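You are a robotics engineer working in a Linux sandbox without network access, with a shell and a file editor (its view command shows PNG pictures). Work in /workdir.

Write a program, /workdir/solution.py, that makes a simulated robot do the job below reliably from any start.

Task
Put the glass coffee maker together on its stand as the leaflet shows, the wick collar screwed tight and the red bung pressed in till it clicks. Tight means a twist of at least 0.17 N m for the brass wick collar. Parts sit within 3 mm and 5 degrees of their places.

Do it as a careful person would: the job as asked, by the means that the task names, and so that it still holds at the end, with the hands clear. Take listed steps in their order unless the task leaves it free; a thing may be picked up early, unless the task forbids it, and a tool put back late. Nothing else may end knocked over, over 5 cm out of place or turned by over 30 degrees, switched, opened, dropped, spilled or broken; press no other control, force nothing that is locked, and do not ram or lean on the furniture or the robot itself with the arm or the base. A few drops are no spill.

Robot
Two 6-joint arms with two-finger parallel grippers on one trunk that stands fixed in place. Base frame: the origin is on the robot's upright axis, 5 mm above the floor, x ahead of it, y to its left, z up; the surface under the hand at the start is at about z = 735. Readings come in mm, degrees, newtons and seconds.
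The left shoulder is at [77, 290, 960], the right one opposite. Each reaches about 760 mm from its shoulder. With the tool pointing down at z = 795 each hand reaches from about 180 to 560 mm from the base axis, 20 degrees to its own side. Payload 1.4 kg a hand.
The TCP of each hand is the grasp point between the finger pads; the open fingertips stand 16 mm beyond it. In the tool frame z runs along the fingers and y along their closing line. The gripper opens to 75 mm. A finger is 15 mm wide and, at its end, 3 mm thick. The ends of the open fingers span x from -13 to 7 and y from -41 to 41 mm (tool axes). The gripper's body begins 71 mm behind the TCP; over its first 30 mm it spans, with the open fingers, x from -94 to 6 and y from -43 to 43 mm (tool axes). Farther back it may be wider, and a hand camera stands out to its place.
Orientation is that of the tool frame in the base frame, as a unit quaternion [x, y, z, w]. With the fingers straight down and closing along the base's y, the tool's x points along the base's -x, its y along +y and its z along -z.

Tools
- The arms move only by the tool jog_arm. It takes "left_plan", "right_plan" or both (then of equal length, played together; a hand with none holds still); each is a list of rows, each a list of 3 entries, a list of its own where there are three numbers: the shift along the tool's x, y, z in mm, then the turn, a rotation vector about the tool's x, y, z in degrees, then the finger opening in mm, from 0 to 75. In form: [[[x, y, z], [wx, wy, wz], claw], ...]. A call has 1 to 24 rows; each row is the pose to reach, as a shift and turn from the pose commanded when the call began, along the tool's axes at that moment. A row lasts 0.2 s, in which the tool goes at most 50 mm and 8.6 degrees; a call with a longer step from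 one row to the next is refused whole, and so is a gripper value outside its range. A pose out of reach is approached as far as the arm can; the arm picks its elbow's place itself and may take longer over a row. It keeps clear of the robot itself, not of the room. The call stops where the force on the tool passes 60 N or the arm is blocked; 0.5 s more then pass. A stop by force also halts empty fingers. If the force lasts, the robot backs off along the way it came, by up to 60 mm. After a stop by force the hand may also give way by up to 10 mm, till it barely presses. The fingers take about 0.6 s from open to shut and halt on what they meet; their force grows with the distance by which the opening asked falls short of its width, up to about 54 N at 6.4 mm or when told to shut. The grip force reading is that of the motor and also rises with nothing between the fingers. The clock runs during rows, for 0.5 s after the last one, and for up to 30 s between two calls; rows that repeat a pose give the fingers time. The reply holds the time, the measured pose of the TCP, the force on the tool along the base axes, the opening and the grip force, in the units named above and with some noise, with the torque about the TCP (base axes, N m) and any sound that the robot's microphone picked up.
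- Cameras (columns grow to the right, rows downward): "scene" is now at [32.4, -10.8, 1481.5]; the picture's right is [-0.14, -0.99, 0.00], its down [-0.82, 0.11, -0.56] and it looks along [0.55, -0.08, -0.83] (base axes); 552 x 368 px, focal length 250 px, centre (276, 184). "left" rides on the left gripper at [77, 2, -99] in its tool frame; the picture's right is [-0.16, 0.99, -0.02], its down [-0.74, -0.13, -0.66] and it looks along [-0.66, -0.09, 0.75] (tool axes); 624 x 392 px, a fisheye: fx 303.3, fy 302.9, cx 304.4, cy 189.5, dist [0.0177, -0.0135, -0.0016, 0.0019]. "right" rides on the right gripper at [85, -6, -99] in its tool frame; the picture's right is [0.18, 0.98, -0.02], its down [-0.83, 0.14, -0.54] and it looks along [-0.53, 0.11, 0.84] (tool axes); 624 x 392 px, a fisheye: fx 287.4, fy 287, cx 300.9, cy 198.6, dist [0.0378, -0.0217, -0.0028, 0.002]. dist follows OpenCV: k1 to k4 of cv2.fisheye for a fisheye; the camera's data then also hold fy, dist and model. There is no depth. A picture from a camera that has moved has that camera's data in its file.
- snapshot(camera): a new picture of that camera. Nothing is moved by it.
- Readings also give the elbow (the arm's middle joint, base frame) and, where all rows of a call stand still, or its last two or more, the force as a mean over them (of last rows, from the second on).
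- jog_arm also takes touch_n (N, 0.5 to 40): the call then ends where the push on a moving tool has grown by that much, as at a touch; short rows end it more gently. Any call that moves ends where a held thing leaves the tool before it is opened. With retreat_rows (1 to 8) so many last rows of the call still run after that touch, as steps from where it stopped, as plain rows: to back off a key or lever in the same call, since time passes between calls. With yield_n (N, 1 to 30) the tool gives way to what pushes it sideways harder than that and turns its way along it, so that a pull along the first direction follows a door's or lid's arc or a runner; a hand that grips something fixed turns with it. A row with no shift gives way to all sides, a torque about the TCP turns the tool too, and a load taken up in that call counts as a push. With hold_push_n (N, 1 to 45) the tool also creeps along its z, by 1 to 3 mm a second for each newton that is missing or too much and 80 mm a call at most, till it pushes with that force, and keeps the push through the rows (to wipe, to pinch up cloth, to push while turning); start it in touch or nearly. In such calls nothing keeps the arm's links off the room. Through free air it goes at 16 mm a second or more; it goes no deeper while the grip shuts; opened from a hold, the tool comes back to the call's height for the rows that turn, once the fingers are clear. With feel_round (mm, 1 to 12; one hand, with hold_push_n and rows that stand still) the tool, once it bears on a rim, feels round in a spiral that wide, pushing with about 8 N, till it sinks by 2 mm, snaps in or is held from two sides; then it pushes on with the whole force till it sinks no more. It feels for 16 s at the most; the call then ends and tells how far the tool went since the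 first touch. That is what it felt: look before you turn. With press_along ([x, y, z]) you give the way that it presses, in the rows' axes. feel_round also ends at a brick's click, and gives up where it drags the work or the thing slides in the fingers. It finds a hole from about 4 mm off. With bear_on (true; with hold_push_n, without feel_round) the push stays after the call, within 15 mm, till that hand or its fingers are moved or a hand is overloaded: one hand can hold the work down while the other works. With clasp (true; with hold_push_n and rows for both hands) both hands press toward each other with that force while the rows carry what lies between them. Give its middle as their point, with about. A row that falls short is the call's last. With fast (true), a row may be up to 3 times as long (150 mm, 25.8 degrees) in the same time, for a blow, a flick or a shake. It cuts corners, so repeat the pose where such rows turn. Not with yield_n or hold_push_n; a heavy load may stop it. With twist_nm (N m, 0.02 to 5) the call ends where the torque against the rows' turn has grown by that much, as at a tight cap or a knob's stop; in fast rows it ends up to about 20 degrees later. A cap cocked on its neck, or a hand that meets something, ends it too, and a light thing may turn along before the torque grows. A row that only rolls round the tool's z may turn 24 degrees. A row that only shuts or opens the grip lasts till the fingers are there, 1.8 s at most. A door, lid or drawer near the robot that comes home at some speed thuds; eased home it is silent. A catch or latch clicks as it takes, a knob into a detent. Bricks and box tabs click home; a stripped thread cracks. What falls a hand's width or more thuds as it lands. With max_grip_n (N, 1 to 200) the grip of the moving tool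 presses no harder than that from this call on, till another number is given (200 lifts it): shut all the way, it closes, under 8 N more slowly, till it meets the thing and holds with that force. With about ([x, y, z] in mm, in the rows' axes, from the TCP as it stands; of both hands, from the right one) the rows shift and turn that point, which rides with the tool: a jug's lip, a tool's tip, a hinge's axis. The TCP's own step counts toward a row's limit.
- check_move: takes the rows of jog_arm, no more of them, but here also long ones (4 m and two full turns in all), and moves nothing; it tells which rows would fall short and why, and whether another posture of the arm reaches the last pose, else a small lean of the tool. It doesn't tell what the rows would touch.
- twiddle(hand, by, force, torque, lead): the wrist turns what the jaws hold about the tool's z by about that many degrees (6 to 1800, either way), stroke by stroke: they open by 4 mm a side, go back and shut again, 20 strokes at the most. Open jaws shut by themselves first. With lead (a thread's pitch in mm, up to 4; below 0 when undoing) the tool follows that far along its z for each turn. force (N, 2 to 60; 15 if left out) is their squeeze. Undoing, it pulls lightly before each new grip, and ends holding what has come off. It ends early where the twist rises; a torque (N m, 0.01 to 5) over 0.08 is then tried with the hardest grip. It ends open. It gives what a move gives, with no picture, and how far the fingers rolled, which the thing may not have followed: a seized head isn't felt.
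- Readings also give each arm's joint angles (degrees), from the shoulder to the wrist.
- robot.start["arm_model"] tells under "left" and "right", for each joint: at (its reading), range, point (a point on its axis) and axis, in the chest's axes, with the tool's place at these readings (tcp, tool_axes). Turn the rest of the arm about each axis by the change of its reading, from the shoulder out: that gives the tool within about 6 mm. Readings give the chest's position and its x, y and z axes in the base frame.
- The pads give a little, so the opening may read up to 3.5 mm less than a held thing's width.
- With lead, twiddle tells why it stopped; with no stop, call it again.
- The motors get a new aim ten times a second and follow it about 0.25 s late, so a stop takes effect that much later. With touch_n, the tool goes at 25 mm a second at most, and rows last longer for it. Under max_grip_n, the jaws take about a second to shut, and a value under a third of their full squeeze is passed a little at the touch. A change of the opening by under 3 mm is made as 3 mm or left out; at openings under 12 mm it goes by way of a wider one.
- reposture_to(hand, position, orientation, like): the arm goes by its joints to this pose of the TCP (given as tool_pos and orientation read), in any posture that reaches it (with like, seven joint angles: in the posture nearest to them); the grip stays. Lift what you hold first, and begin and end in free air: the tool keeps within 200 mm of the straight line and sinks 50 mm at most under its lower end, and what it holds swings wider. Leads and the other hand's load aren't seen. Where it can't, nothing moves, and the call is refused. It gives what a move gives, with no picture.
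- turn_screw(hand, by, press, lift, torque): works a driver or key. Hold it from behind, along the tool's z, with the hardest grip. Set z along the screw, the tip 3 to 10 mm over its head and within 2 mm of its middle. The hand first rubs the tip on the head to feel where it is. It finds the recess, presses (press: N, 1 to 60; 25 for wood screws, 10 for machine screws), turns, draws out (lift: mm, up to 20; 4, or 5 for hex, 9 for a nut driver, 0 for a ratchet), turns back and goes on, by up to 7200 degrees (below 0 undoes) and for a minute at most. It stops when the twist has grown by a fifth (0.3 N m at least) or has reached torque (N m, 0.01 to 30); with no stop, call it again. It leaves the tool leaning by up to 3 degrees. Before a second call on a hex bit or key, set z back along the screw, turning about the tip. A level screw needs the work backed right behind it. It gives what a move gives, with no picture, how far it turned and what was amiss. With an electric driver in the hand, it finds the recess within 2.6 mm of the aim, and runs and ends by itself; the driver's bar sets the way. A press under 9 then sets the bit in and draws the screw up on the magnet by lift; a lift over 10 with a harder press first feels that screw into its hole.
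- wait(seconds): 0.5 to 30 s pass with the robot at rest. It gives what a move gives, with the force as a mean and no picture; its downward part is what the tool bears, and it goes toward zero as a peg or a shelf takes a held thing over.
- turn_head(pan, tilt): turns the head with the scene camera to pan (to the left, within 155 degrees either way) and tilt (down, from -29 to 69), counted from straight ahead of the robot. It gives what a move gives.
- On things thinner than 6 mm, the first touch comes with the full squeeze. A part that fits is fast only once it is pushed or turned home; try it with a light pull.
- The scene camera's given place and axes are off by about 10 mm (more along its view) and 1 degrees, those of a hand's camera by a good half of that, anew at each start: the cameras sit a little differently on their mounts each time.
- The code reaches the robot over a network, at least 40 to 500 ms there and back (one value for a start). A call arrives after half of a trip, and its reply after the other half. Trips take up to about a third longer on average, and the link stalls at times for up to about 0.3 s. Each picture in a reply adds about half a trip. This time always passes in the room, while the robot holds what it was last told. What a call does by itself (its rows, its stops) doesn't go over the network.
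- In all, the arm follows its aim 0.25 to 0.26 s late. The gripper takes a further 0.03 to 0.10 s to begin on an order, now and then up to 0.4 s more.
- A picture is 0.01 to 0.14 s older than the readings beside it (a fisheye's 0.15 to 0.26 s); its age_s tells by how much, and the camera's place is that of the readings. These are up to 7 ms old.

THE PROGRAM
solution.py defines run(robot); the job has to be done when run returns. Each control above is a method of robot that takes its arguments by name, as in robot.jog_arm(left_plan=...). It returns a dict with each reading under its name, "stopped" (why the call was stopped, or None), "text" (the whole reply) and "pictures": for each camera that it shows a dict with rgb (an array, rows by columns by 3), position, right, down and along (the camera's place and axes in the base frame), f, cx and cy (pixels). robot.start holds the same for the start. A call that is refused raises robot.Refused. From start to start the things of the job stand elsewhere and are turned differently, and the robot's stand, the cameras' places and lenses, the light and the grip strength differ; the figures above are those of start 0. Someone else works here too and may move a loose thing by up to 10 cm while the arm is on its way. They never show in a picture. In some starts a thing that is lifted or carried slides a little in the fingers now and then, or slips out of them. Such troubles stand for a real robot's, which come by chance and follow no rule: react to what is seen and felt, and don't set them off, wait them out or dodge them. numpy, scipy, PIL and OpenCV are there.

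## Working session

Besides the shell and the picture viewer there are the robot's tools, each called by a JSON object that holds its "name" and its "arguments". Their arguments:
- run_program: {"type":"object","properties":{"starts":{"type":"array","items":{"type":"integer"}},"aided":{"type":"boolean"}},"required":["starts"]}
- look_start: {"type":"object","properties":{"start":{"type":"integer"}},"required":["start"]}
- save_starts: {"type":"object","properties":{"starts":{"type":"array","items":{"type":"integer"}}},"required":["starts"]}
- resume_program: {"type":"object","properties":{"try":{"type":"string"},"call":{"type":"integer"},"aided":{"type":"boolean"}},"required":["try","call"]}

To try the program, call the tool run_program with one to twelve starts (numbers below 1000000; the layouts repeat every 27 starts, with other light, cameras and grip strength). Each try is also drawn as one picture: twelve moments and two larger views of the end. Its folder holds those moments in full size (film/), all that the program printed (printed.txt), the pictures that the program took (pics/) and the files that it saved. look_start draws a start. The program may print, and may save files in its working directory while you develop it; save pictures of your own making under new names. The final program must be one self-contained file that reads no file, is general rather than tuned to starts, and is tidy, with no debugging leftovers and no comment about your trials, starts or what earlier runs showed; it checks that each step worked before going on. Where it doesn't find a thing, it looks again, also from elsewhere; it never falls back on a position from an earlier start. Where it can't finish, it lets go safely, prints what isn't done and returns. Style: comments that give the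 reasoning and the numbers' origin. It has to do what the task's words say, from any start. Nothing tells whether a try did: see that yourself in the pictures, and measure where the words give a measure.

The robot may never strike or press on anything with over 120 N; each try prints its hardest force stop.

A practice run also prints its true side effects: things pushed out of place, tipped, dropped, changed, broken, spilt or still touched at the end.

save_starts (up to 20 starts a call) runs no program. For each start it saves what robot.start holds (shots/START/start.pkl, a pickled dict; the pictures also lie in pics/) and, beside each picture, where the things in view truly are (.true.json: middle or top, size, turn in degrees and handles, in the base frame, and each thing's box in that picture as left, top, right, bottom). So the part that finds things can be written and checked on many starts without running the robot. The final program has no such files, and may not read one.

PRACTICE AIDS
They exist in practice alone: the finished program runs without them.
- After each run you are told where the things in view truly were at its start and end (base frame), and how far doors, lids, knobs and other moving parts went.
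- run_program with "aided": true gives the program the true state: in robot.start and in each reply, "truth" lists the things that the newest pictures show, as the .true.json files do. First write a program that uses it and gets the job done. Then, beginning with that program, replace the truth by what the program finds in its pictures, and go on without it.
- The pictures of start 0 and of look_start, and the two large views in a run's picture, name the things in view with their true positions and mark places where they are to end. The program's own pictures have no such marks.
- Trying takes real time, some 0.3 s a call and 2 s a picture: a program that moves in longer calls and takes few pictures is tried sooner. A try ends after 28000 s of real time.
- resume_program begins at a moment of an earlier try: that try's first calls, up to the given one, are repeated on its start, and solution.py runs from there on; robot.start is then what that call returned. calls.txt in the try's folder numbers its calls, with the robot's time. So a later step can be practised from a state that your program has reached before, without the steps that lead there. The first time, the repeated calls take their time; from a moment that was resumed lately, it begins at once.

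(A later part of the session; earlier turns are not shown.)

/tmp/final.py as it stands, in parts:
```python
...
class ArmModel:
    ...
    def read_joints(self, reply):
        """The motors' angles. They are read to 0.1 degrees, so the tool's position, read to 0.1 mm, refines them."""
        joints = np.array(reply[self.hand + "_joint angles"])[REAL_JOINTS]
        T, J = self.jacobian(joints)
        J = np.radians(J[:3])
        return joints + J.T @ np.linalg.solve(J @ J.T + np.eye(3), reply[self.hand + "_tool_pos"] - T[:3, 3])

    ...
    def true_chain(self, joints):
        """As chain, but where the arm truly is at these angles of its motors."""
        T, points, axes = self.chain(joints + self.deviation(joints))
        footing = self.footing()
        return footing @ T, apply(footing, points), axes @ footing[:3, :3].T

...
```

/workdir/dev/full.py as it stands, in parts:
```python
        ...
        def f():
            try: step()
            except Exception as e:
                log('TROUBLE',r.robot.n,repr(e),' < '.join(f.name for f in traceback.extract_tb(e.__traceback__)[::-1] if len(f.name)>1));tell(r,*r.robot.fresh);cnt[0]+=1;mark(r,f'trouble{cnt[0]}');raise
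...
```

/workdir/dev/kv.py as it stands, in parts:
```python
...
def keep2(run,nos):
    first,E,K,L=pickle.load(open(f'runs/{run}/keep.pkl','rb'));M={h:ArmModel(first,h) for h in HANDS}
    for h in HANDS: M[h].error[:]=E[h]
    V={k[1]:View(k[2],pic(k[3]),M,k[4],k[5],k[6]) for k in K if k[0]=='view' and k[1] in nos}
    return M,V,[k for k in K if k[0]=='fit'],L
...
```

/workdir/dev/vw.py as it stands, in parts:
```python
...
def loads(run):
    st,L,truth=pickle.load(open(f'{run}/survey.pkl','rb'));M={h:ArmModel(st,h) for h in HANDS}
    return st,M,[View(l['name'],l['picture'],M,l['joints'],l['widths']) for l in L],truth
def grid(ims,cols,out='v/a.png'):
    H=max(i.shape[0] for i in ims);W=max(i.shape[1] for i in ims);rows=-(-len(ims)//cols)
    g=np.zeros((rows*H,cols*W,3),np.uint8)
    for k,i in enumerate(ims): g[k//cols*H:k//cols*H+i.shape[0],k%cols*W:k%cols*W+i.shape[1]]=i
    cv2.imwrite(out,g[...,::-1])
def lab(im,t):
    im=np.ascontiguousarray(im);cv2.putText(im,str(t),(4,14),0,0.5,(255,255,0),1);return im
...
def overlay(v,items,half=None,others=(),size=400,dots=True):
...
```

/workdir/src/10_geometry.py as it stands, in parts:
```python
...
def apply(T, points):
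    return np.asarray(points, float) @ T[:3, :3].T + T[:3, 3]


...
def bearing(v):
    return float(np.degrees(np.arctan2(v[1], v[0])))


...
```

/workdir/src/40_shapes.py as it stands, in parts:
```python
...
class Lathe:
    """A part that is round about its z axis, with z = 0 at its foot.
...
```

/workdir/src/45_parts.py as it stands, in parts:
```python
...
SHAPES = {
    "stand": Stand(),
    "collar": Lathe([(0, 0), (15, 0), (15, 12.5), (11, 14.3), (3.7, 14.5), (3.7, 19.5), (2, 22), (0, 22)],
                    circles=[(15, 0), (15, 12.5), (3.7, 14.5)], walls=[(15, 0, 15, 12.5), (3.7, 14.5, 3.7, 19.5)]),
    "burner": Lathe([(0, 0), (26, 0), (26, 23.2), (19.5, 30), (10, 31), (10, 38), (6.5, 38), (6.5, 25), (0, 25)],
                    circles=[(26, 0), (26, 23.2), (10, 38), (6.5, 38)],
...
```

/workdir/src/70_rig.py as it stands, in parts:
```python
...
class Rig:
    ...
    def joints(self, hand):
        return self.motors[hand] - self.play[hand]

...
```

View /workdir/v/a.png

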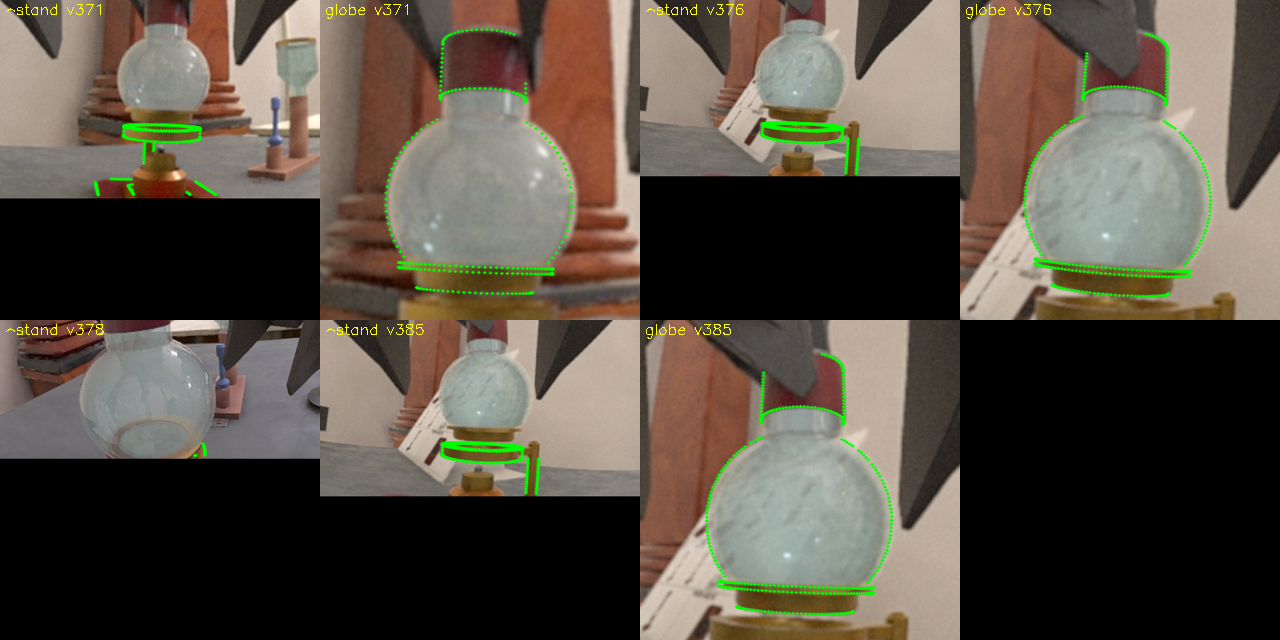

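```bash
cd /workdir && cat > dev/calls.py <<'E'
exec(open('dev/kv.py').read().split("if __name")[0])
run,h=sys.argv[1:3];a,b=map(int,sys.argv[3:5]);M,V,F,L=keep2(run,range(a,b));m=M[h];grip=next(v.loads[h][1] for v in list(V.values())[::-1] if h in v.loads);name=next(v.loads[h][0] for v in V.values() if h in v.loads)
for n in range(a,b):
    nm,k,r=L[n-1];q=m.read_joints(r);T=m.true_chain(q)[0]@grip
    t=[t for t in r.get('truth') or [] if t['name'].endswith(name)]
    if t or h+'_plan' in k: print(n,nm,len(k.get(h+'_plan',[])),q.round(1),'foot',T[:3,3].round(1),'ax',(T[:2,2]*57.3).round(1),'F',r[h+'_force'],r['stopped'],(t[0]['centre'],t[0]['foot_top_z'],t[0]['tilt']) if t else '')
E
python3 dev/calls.py 044_start68 left 361 420; python3 dev/calls.py 044_start68 left 712 740
```

```text
712 wait 0 [15.8 22.2 92.8 15.5 90.6 -0.5] foot [552.4 164.4 850.4] ax [ 2.1 -0.7] F [-2.3, 0.9, -3.8] None ([561.0, 163.0, 913.0], [848.0, 978.0], 2)Traceback (most recent call last):
  File "/workdir/dev/calls.py", line 4, in <module>
    nm,k,r=L[n-1];q=m.read_joints(r);T=m.true_chain(q)[0]@grip
                    ~~~~~~~~~~~~~^^^
  File "/workdir/src/20_arm.py", line 39, in read_joints
    joints = np.array(reply[self.hand + "_joint angles"])[REAL_JOINTS]
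                      ~~~~~^^^^^^^^^^^^^^^^^^^^^^^^^^^^^
KeyError: 'left_joint angles'
Traceback (most recent call last):
  File "/workdir/dev/calls.py", line 4, in <module>
    nm,k,r=L[n-1];q=m.read_joints(r);T=m.true_chain(q)[0]@grip
                    ~~~~~~~~~~~~~^^^
  File "/workdir/src/20_arm.py", line 39, in read_joints
    joints = np.array(reply[self.hand + "_joint angles"])[REAL_JOINTS]
                      ~~~~~^^^^^^^^^^^^^^^^^^^^^^^^^^^^^
KeyError: 'left_joint angles'
```

```bash
cd /workdir && sed -i "s/nm,k,r=L\[n-1\];q=/nm,k,r=L[n-1]\n    if h+'_joint angles' not in r: continue\n    q=/" dev/calls.py && python3 dev/calls.py 044_start68 left 361 404; echo; python3 dev/calls.py 044_start68 left 712 740
```

```text
362 wait 0 [15.6 21.8 94.1 14.4 91.1 -0.3] foot [551.  167.1 847.4] ax [ 1.9 -0.6] F [-1.7, -0.4, -3.5] None ([559.0, 164.0, 910.0], [845.0, 974.0], 2)
364 wait 0 [15.6 21.8 94.1 14.4 91.1 -0.3] foot [551.  167.1 847.4] ax [ 1.9 -0.6] F [-1.0, 0.2, -3.5] None ([559.0, 164.0, 910.0], [845.0, 974.0], 2)
366 jog_arm 7 [15.6 22.6 95.  12.8 90.9 -0.6] foot [552.8 166.6 839.6] ax [ 1.8 -0.7] F [-1.2, 0.6, -3.8] None ([561.0, 165.0, 902.0], [838.0, 966.0], 2)
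367 jog_arm 0 [15.6 22.6 95.  12.8 90.9 -0.6] foot [552.8 166.6 839.6] ax [ 1.8 -0.7] F [-0.7, 1.3, -4.0] None ([561.0, 165.0, 902.0], [838.0, 966.0], 2)
368 jog_arm 0 [15.6 22.6 95.  12.8 90.9 -0.6] foot [552.8 166.8 839.6] ax [ 1.8 -0.7] F [-1.3, -0.7, -3.8] None ([561.0, 165.0, 902.0], [838.0, 966.0], 2)
369 jog_arm 0 [15.6 22.6 95.  12.8 90.9 -0.6] foot [552.8 166.6 839.6] ax [ 1.8 -0.7] F [-1.4, 0.8, -3.8] None ([561.0, 165.0, 902.0], [838.0, 966.0], 2)
370 wait 0 [15.6 22.6 95.  12.8 90.9 -0.6] foot [552.8 166.6 839.6] ax [ 1.8 -0.7] F [-1.1, 0.6, -3.4] None ([561.0, 165.0, 902.0], [838.0, 966.0], 2)
372 jog_arm 0 [15.6 22.6 95.  12.8 90.9 -0.6] foot [552.8 166.6 839.6] ax [ 1.8 -0.7] F [-1.6, 0.4, -3.1] None ([561.0, 165.0, 902.0], [838.0, 966.0], 2)
373 jog_arm 0 [15.6 22.5 95.  12.8 90.9 -0.6] foot [552.7 166.6 839.6] ax [ 1.8 -0.7] F [-2.3, 1.3, -5.1] None ([561.0, 165.0, 902.0], [838.0, 966.0], 2)
374 jog_arm 0 [15.6 22.6 95.  12.8 90.9 -0.6] foot [552.8 166.6 839.6] ax [ 1.8 -0.7] F [-0.5, 0.9, -4.0] None ([561.0, 165.0, 902.0], [838.0, 966.0], 2)
375 wait 0 [15.6 22.6 95.  12.8 90.9 -0.6] foot [552.8 166.6 839.6] ax [ 1.8 -0.7] F [-1.7, 0.4, -3.8] None ([561.0, 165.0, 902.0], [838.0, 966.0], 2)
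377 wait 0 [15.6 22.6 95.  12.8 90.9 -0.6] foot [552.8 166.6 839.6] ax [ 1.8 -0.7] F [-1.4, 0.3, -4.0] None ([561.0, 165.0, 902.0], [838.0, 966.0], 2)
379 jog_arm 7 [15.6 22.5 97.4  9.4 91.  -0.8] foot [556.  167.  832.9] ax [ 0.7 -0.6] F [3.7, -1.0, -4.8] None ([563.0, 165.0, 895.0], [832.0, 958.0], 1)
380 jog_arm 7 [15.7 22.1 97.3  9.5 90.9 -0.5] foot [555.9 164.9 836.3] ax [ 0.5 -0.2] F [0.8, 0.3, -3.7] None ([563.0, 164.0, 899.0], [836.0, 962.0], 0)
381 jog_arm 7 [15.7 22.  97.6  8.5 90.8 -0.7] foot [558.8 164.2 837.4] ax [-0.2 -0.1] F [3.2, -0.4, -3.4] None ([565.0, 163.0, 900.0], [837.0, 962.0], 0)
382 jog_arm 7 [15.7 21.9 97.8  8.8 91.  -0.7] foot [556.9 165.2 836.3] ax [ 0.1 -0.3] F [1.0, 1.4, -4.3] None ([563.0, 164.0, 899.0], [836.0, 962.0], 0)
383 jog_arm 7 [15.7 21.8 97.2  9.2 91.1 -0.4] foot [558.5 164.5 839.7] ax [-0.1 -0.1] F [0.1, 0.1, -3.6] None ([565.0, 163.0, 902.0], [839.0, 965.0], 0)
384 wait 0 [15.7 21.8 97.2  9.2 91.1 -0.4] foot [558.5 164.5 839.7] ax [-0.1 -0.1] F [1.1, -0.6, -2.9] None ([565.0, 163.0, 902.0], [839.0, 965.0], 0)
386 wait 0 [15.7 21.8 97.2  9.2 91.1 -0.4] foot [558.5 164.5 839.7] ax [-0.1 -0.1] F [0.0, -0.1, -2.6] None ([565.0, 163.0, 902.0], [839.0, 965.0], 0)
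388 jog_arm 15 [15.8 22.1 99.1  6.  91.6 -0.6] foot [563.  164.9 833.6] ax [-1.3 -0.3] F [-2.0, -0.2, -2.9] None ([568.0, 164.0, 896.0], [833.0, 960.0], 2)
389 jog_arm 6 [15.7 21.9 97.8  8.  91.6 -0.5] foot [561.3 165.8 838.6] ax [-0.8 -0.3] F [2.4, -1.1, -4.5] None ([567.0, 164.0, 901.0], [837.0, 964.0], 1)
390 jog_arm 0 [15.8 21.9 97.8  8.  91.6 -0.5] foot [561.1 165.3 838.4] ax [-0.8 -0.3] F [0.2, 0.4, -5.3] None ([567.0, 164.0, 901.0], [837.0, 964.0], 1)
391 wait 0 [15.8 21.9 97.8  8.  91.6 -0.5] foot [561.1 165.3 838.4] ax [-0.8 -0.3] F [0.0, -0.4, -5.1] None ([567.0, 164.0, 901.0], [837.0, 964.0], 1)
393 jog_arm 0 [15.8 21.9 97.8  8.  91.6 -0.5] foot [561.1 165.4 838.4] ax [-0.8 -0.3] F [0.2, 0.1, -5.4] None ([567.0, 164.0, 901.0], [837.0, 964.0], 1)
394 wait 0 [15.8 21.9 97.8  8.  91.6 -0.5] foot [561.1 165.3 838.4] ax [-0.8 -0.3] F [-0.9, -1.0, -5.0] None ([567.0, 164.0, 901.0], [837.0, 964.0], 1)
396 wait 0 [15.8 21.9 97.8  8.  91.6 -0.5] foot [561.1 165.3 838.4] ax [-0.8 -0.3] F [1.2, -0.6, -4.9] None ([567.0, 164.0, 901.0], [837.0, 964.0], 1)
398 jog_arm 7 [15.5 21.7 97.4  9.1 90.8 -0.5] foot [558.7 165.1 840.2] ax [-0.2  0. ] F [2.1, -1.2, -5.5] None ([565.0, 163.0, 902.0], [840.0, 965.0], 0)
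399 jog_arm 7 [15.5 21.9 97.3  9.1 90.8 -0.6] foot [558.6 165.7 838.8] ax [-0.1 -0.1] F [-0.8, -0.7, -3.2] None ([565.0, 164.0, 901.0], [839.0, 964.0], 0)
400 wait 0 [15.5 21.9 97.3  9.1 90.8 -0.6] foot [558.6 165.6 838.8] ax [-0.1 -0.1] F [-0.9, 0.8, -3.7] None ([565.0, 164.0, 901.0], [839.0, 964.0], 0)
402 wait 0 [15.5 21.9 97.3  9.1 90.8 -0.6] foot [558.6 165.6 838.8] ax [-0.1 -0.1] F [-0.4, -0.1, -3.1] None ([565.0, 164.0, 901.0], [839.0, 964.0], 0)

712 wait 0 [15.8 22.2 92.8 15.5 90.6 -0.5] foot [552.4 164.4 850.4] ax [ 2.1 -0.7] F [-2.3, 0.9, -3.8] None ([561.0, 163.0, 913.0], [848.0, 978.0], 2)
714 jog_arm 7 [15.6 22.4 95.2 12.2 90.9 -0.4] foot [554.8 165.7 840.6] ax [ 1.4 -0.6] F [0.6, 0.7, -3.9] None ([562.0, 163.0, 903.0], [838.0, 967.0], 2)
715 jog_arm 0 [15.6 22.4 95.2 12.2 90.9 -0.4] foot [554.8 165.8 840.5] ax [ 1.5 -0.6] F [0.6, -0.9, -3.5] None ([562.0, 163.0, 903.0], [838.0, 967.0], 2)
716 wait 0 [15.6 22.4 95.2 12.2 90.9 -0.4] foot [554.8 165.8 840.5] ax [ 1.5 -0.6] F [0.4, 0.4, -4.8] None ([562.0, 163.0, 903.0], [838.0, 967.0], 2)
718 jog_arm 0 [15.6 22.4 95.2 12.2 90.9 -0.4] foot [554.8 165.7 840.5] ax [ 1.5 -0.6] F [0.3, 0.4, -4.3] None ([562.0, 163.0, 903.0], [838.0, 967.0], 2)
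719 wait 0 [15.6 22.4 95.2 12.2 90.9 -0.4] foot [554.8 165.7 840.5] ax [ 1.5 -0.6] F [0.9, -0.6, -4.7] None ([562.0, 163.0, 903.0], [838.0, 967.0], 2)
721 wait 0 [15.6 22.4 95.2 12.2 90.9 -0.4] foot [554.8 165.7 840.5] ax [ 1.5 -0.6] F [0.1, 0.1, -3.8] None ([562.0, 163.0, 903.0], [838.0, 967.0], 2)
723 jog_arm 7 [15.5 22.3 97.2  9.2 90.5 -0.4] foot [558.  164.1 836.2] ax [ 0.4 -0. ] F [-0.3, 0.1, -3.3] None ([564.0, 163.0, 898.0], [835.0, 961.0], 0)
724 jog_arm 7 [15.5 22.1 97.2  9.3 90.5 -0.4] foot [557.5 164.3 837.2] ax [ 0.3 -0.1] F [2.7, -0.1, -4.3] None ([564.0, 163.0, 899.0], [836.0, 962.0], 0)
725 jog_arm 7 [15.4 21.9 97.5  8.8 90.5 -0.3] foot [559.3 164.8 838.7] ax [-0.1  0.1] F [-0.7, -0.2, -3.0] None ([565.0, 163.0, 901.0], [838.0, 963.0], 0)
726 wait 0 [15.4 21.9 97.5  8.8 90.5 -0.3] foot [559.2 164.8 838.6] ax [-0.1  0.1] F [1.1, -0.8, -3.7] None ([565.0, 163.0, 901.0], [838.0, 963.0], 0)
728 wait 0 [15.4 21.9 97.5  8.8 90.5 -0.3] foot [559.2 164.8 838.6] ax [-0.1  0.1] F [-0.4, 0.8, -3.2] None ([565.0, 163.0, 901.0], [838.0, 963.0], 0)
730 jog_arm 15 [15.4 22.2 99.7  6.4 90.4 -0.5] foot [557.2 165.7 826.9] ax [0. 0.] F [0.9, 0.6, -4.4] None ([563.0, 164.0, 889.0], [826.0, 952.0], 0)
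731 jog_arm 0 [15.4 22.3 99.6  6.4 90.4 -0.5] foot [557.1 165.5 826.8] ax [0.1 0. ] F [-0.7, 0.1, -3.4] None ([563.0, 164.0, 889.0], [826.0, 952.0], 0)
732 jog_arm 0 [15.4 22.3 99.6  6.4 90.4 -0.5] foot [557.1 165.7 826.8] ax [0.1 0. ] F [-0.6, 0.3, -3.1] None ([563.0, 164.0, 889.0], [826.0, 952.0], 0)
733 jog_arm 2 [ 15.3  22.3 100.1   5.9  90.4  -0.5] foot [557.1 166.1 825. ] ax [-0.  0.] F [0.0, 0.6, -2.3] None ([563.0, 164.0, 888.0], [825.0, 950.0], 0)
734 jog_arm 3 [15.4 22.4 99.9  6.2 90.7 -0.5] foot [556.9 166.8 824.6] ax [ 0.1 -0.2] F [0.8, -0.2, -1.0] None ([563.0, 165.0, 888.0], [825.0, 950.0], 0)
735 jog_arm 3 [15.5 22.4 99.8  6.3 90.6 -0.5] foot [556.8 165.6 825.4] ax [ 0.1 -0.1] F [-4.1, 1.8, -4.6] None ([563.0, 165.0, 888.0], [825.0, 950.0], 0)
736 jog_arm 6 [ 15.5  22.4 100.1   6.1  90.6  -0.5] foot [556.  165.6 823.7] ax [ 0.2 -0.2] F [-2.9, 1.1, -0.3] None ([563.0, 164.0, 888.0], [825.0, 950.0], 0)
737 jog_arm 4 [15.4 22.4 99.7  6.4 90.5 -0.4] foot [556.  165.5 824.9] ax [ 0.3 -0. ] F [-0.8, 0.2, -1.6] None ([562.0, 164.0, 887.0], [825.0, 950.0], 0)
738 jog_arm 8 [ 15.4  10.8 106.2  11.5  90.5  -0.4] foot [513.  177.4 862.9] ax [0.1 0. ] F [0.9, -0.2, -0.4] None ([562.0, 164.0, 887.0], [825.0, 950.0], 0)
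739 wait 0 [ 15.4  10.8 106.2  11.5  90.5  -0.4] foot [512.9 177.4 862.8] ax [0.1 0. ] F [1.8, -1.4, -0.4] None ([562.0, 164.0, 887.0], [825.0, 950.0], 0)
```

```bash
cd /workdir && python3 - <<'E'
exec(open('dev/kv.py').read().split("if __name")[0])
nos=[371,376,385];M,V,F,L=keep2('044_start68',nos);ims=[]
for no in nos:
    last={f[1]:f for f in F if any(s[0]==no for s in f[7])}
    S=last['^stand'];G=last['globe'];fr=next(fr for k,fr,o in G[7] if k==no)
    Ts=fr@S[3] if False else S[6]
    print(no,V[no].T[:3,3].round(),bearing(Ts[:3,3]-V[no].T[:3,3]),V[no].joints['right'].round(),Ts[:3,3].round(1),fr[:3,3].round(1),(fr@G[6])[:3,3].round(1))
    c=Lathe([(0,0),(1,0),(1,160),(0,160)],[],[])
    for dots in (0,1): ims.append(lab(overlay(V[no],[(c,Ts),(SHAPES['stand'],Ts),(SHAPES['globe'],fr@G[6])],75*300/np.linalg.norm(apply(Ts,[0,0,80])-V[no].T[:3,3]),(),520,dots),no))
grid(ims[::2]+ims[1::2],3)
E
```

```text
371 [240. 155. 861.] 1.8843164067273335 [ 70.  45.  80.  14. 149.  46.] [557.4 165.3 749. ] [-1.9 -0.1 -0.2] [551.7 167.1 839. ]
376 [568. -58. 854.] 92.06803474822433 [ 24.  62.  51.  25.  32. -44.] [559.7 163.3 749.1] [ 0.7 -2.8  0.2] [554.3 164.4 839.4]
385 [568. -58. 854.] 92.06648119818763 [ 24.  62.  51.  25.  32. -44.] [559.7 163.5 749.1] [ 0.6 -2.8  0.2] [559.4 163.3 839.6]
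```

View /workdir/v/a.png

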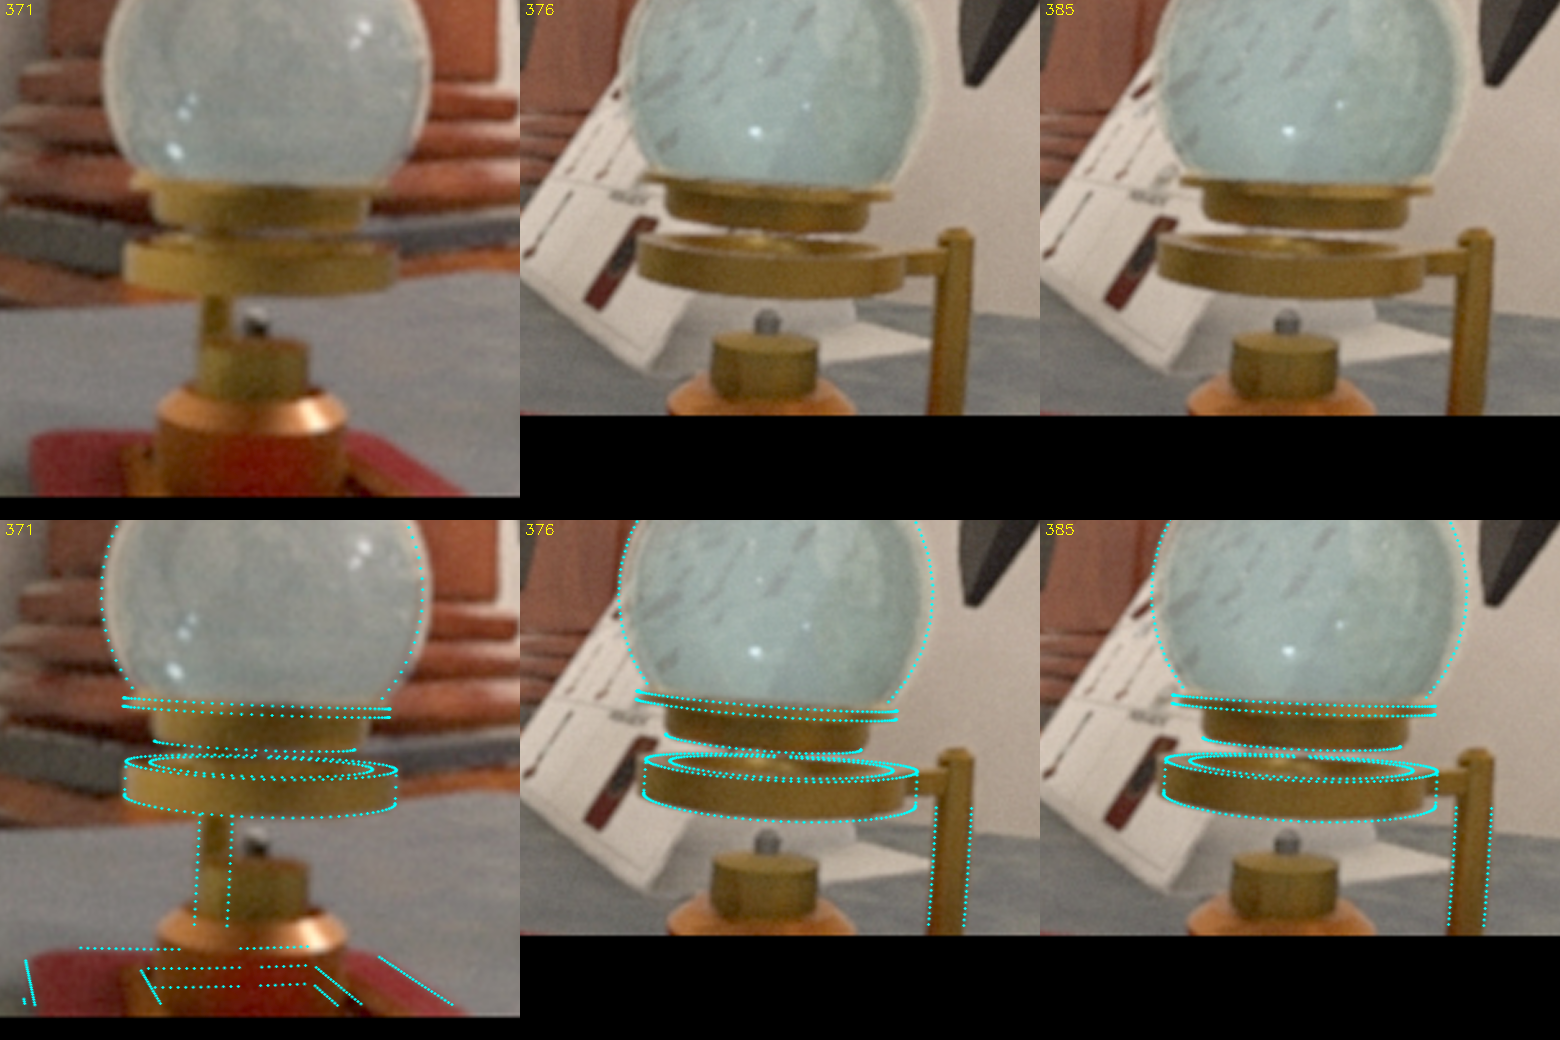

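```bash
cd /workdir && ls && ls runs 2>/dev/null | tail -30; cat src/45_parts.py
```

```text
__pycache__
dev
pics
runs
shots
solution.py
src
src_old
src_v1
src_v2
src_v3
src_v4
src_v5
src_v6
src_v7
src_v8
start0
v
039_start61
039_start63
040_start29
041_start54
041_start55
041_start59
041_start62
041_start65
041_start66
042_start14
042_start15
042_start16
042_start17
042_start18
042_start19
042_start20
042_start21
042_start22
042_start23
043_start14
043_start41
043_start68
044_start14
044_start15
044_start16
044_start17
044_start18
044_start22
044_start41
044_start68


def box_distance(points, centre, half, rounding=0.0):
    """Signed distance to an upright box with rounded corners."""
    q = np.abs(points - centre) - half + [rounding, rounding, 0]
    level = np.hypot(*np.maximum(q[..., :2], 0).T).T + np.minimum(q[..., :2].max(-1), 0) - rounding
    return np.hypot(np.maximum(level, 0), np.maximum(q[..., 2], 0)) + np.minimum(np.maximum(level, q[..., 2]), 0)


class Stand:
    """The stand, with its origin on the table under the ring's middle and x toward its post.

    The guide for the burner is a U of low rails that opens toward -x.
    """

    PLATE_TOP = 14.0
    radius, height = 115.0, 90.0
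    ring = Lathe([(29.5, 74.5), (37, 74.5), (37, 84), (30.5, 84)],
                 circles=[(37, 84), (37, 74.5), (30.5, 84), (29.5, 74.5)], walls=[(37, 74.5, 37, 84)])
    post = Lathe([(0, 13), (9, 13), (9, 20), (5.2, 23), (5.2, 86), (0, 90)], circles=[], walls=[(5.2, 25, 5.2, 72)])
    post_place = np.array([53.0, 0.0, 0.0])
    # Straight edges of the half with y > 0: plate's top and foot, rails' top and foot, lead-in.
    lines = np.array([(-97, 0, 13, -97, 40, 13), (-79, 58, 13, 55, 58, 13), (73, 40, 13, 73, 0, 13),
                      (-97, 0, 0, -97, 40, 0), (-79, 58, 0, 55, 58, 0),
                      (-20, 26.4, 19, 25, 26.4, 19), (26.5, 25, 19, 26.5, 0, 19),
                      (-20, 26.4, 13, 25, 26.4, 13), (26.5, 25, 13, 26.5, 0, 13),
                      (-40, 31.5, 19, -24, 27.2, 19)], float)

    def distance(self, points):
        half = np.where([False, True, False], np.abs(points), points)
        return np.min([box_distance(points, [-12, 0, 6.5], [85, 58, 6.5], 18),
                       self.ring.distance(points), self.post.distance(points - self.post_place),
                       box_distance(points, [44, 0, 79], [8, 5, 4.5]),
                       box_distance(half, [5, 30.5, 16], [28, 4.1, 3]), box_distance(half, [-33, 34, 16], [10, 4.5, 3]),
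                       box_distance(points, [30, 0, 16], [3.5, 34, 3])], 0)

    def edges(self, eye, spacing):
        ring, post = self.ring.edges(eye, spacing), self.post.edges(eye - self.post_place, spacing)
        points, tangents = [ring[0], post[0] + self.post_place], [ring[1], post[1]]
        for line in np.vstack([self.lines, self.lines * [1, -1, 1, 1, -1, 1]]):
            count = int(np.linalg.norm(line[3:] - line[:3]) / spacing) + 1
            points.append(line[:3] + (np.arange(count)[:, None] + 0.5) / count * (line[3:] - line[:3]))
            tangents.append(np.tile(unit(line[3:] - line[:3]), (count, 1)))
        return np.vstack(points), np.vstack(tangents)


# All sizes are measured from close pictures of the parts, good to about half a millimetre.
GLOBE_BALL = arc(44.3, 42.5, 13.0, 81.0)
SHAPES = {
    "stand": Stand(),
    "collar": Lathe([(0, 0), (15, 0), (15, 12.5), (11, 14.3), (3.7, 14.5), (3.7, 19.5), (2, 22), (0, 22)],
                    circles=[(15, 0), (15, 12.5), (3.7, 14.5)], walls=[(15, 0, 15, 12.5), (3.7, 14.5, 3.7, 19.5)]),
    "burner": Lathe([(0, 0), (26, 0), (26, 23.2), (19.5, 30), (10, 31), (10, 38), (6.5, 38), (6.5, 25), (0, 25)],
                    circles=[(26, 0), (26, 23.2), (10, 38), (6.5, 38)],
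                    walls=[(26, 0, 26, 23.2), (26, 23.2, 19.5, 30), (10, 31, 10, 38)]),
    # The lamp is the burner with its collar screwed on.
    "lamp": Lathe([(0, 0), (26, 0), (26, 23.2), (19.5, 30), (15, 30.4), (15, 43), (11, 44.8), (3.7, 45), (3.7, 50),
                   (2, 52.5), (0, 52.5)],
                  circles=[(26, 0), (26, 23.2), (15, 30.5), (15, 43), (3.7, 45)],
                  walls=[(26, 0, 26, 23.2), (26, 23.2, 19.5, 30), (15, 30.5, 15, 43), (3.7, 45, 3.7, 50)]),
    "bung": Lathe([(7, 0), (15.2, 0), (17.4, 4), (17.4, 14.3), (22, 14.3), (22, 26.7), (8, 26.7), (7, 23)],
                  circles=[(15.2, 0), (22, 14.3), (22, 26.7), (8, 26.7)],
                  walls=[(17.4, 4, 17.4, 14.3), (22, 14.3, 22, 26.7)]),
    "lid": Lathe([(0, 0), (30, 0), (30, 6.6), (38, 6.6), (38, 9.6), (10, 16), (11, 18), (11, 33), (8, 35), (0, 35)],
                 circles=[(30, 0), (38, 6.6), (38, 9.6), (11, 33)], walls=[(11, 18, 11, 33)]),
    "globe": Lathe([(0, 0), (27, 0), (28, 9), (36, 9), (36, 11.3)] + GLOBE_BALL
                   + [(20.5, 93), (21.2, 93), (21.2, 122.3), (20.5, 125), (17.7, 125), (17.7, 85), (0, 85)],
                   circles=[(27, 0), (36, 9), (36, 11.3), (21.2, 93), (21.2, 122.3), (17.7, 125)],
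                   walls=[(21.2, 93, 21.2, 122.3)] + stretches(GLOBE_BALL)),
    "funnel": Lathe([(4.2, 0), (6, 0), (6, 100), (13, 100), (13, 111), (36, 138), (36, 184), (36.7, 184), (36.7, 192),
                     (33, 192), (33, 139), (4.2, 108)],
                    circles=[(6, 0), (13, 100), (36.7, 184), (36.7, 192), (33, 192)],
                    walls=[(36.7, 184, 36.7, 192), (36, 138, 36, 184), (13, 111, 36, 138), (13, 100, 13, 111),
                           (6, 0, 6, 100)]),
    "rod": Lathe([(0, 0), (3.5, 0), (3.5, 24), (11.3, 35), (3.8, 42), (3.8, 77), (6.6, 79), (6.6, 96),
                  (3.7, 97.5), (0, 97.5)],
                 circles=[(3.7, 97.5)],
                 walls=[(3.3, 3, 3.3, 23), (5.4, 26, 11.3, 35), (11.3, 35, 3.8, 42), (3.8, 42, 3.8, 77),
                        (6.6, 79, 6.6, 96)]),
    # The rack's posts, each with its end of the board.
    "tube": Lathe([(0, 0), (40, 0), (40, 17), (16, 17), (16, 114.5), (9, 114.5), (7, 112), (7, 14), (0, 14)],
                  circles=[(16, 114.5), (9, 114.5)], walls=[(16, 17, 16, 114.5)]),
    "socket": Lathe([(0, 0), (40, 0), (40, 17), (12, 17), (12, 46), (4, 46), (4, 14), (0, 14)],
                    circles=[(12, 46), (4, 46)], walls=[(12, 17, 12, 46)]),
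}
# The post that each part stands in, the height of its foot there, the board's middle and the posts' distance.
RACK_POSTS = {"funnel": "tube", "rod": "socket"}
RACK_FOOT = {"funnel": 15.0, "rod": 17.0}
RACK_BOARD, RACK_SPAN = cylinder(35, 17), 90.0
# The leans at which a part can rest on the table: on the edges of its outline's hull that its middle is over.
RESTS = {"stand": (), "collar": (0, 90, 144), "burner": (0, 90, 140, 180), "lamp": (0, 90, 119),
         "bung": (0, 66, 90, 180), "lid": (0, 139, 180), "globe": (0, 45, 77, 107), "funnel": (78, 89, 180),
         "rod": (94,)}
TOPPLING = 25.0    # from a smaller lean than this, each part that can stand drops onto its foot


def resting(name, spot, tilt, yaw=0.0):
    """The pose of a part that rests with its middle over a spot, its top tilted toward the yaw."""
    R = turn([0, 0, yaw]) @ turn([0, tilt, 0])
    points = SHAPES[name].surface @ R.T
    return pose(spot - [*points[:, :2].mean(0), points[:, 2].min()], R)
```

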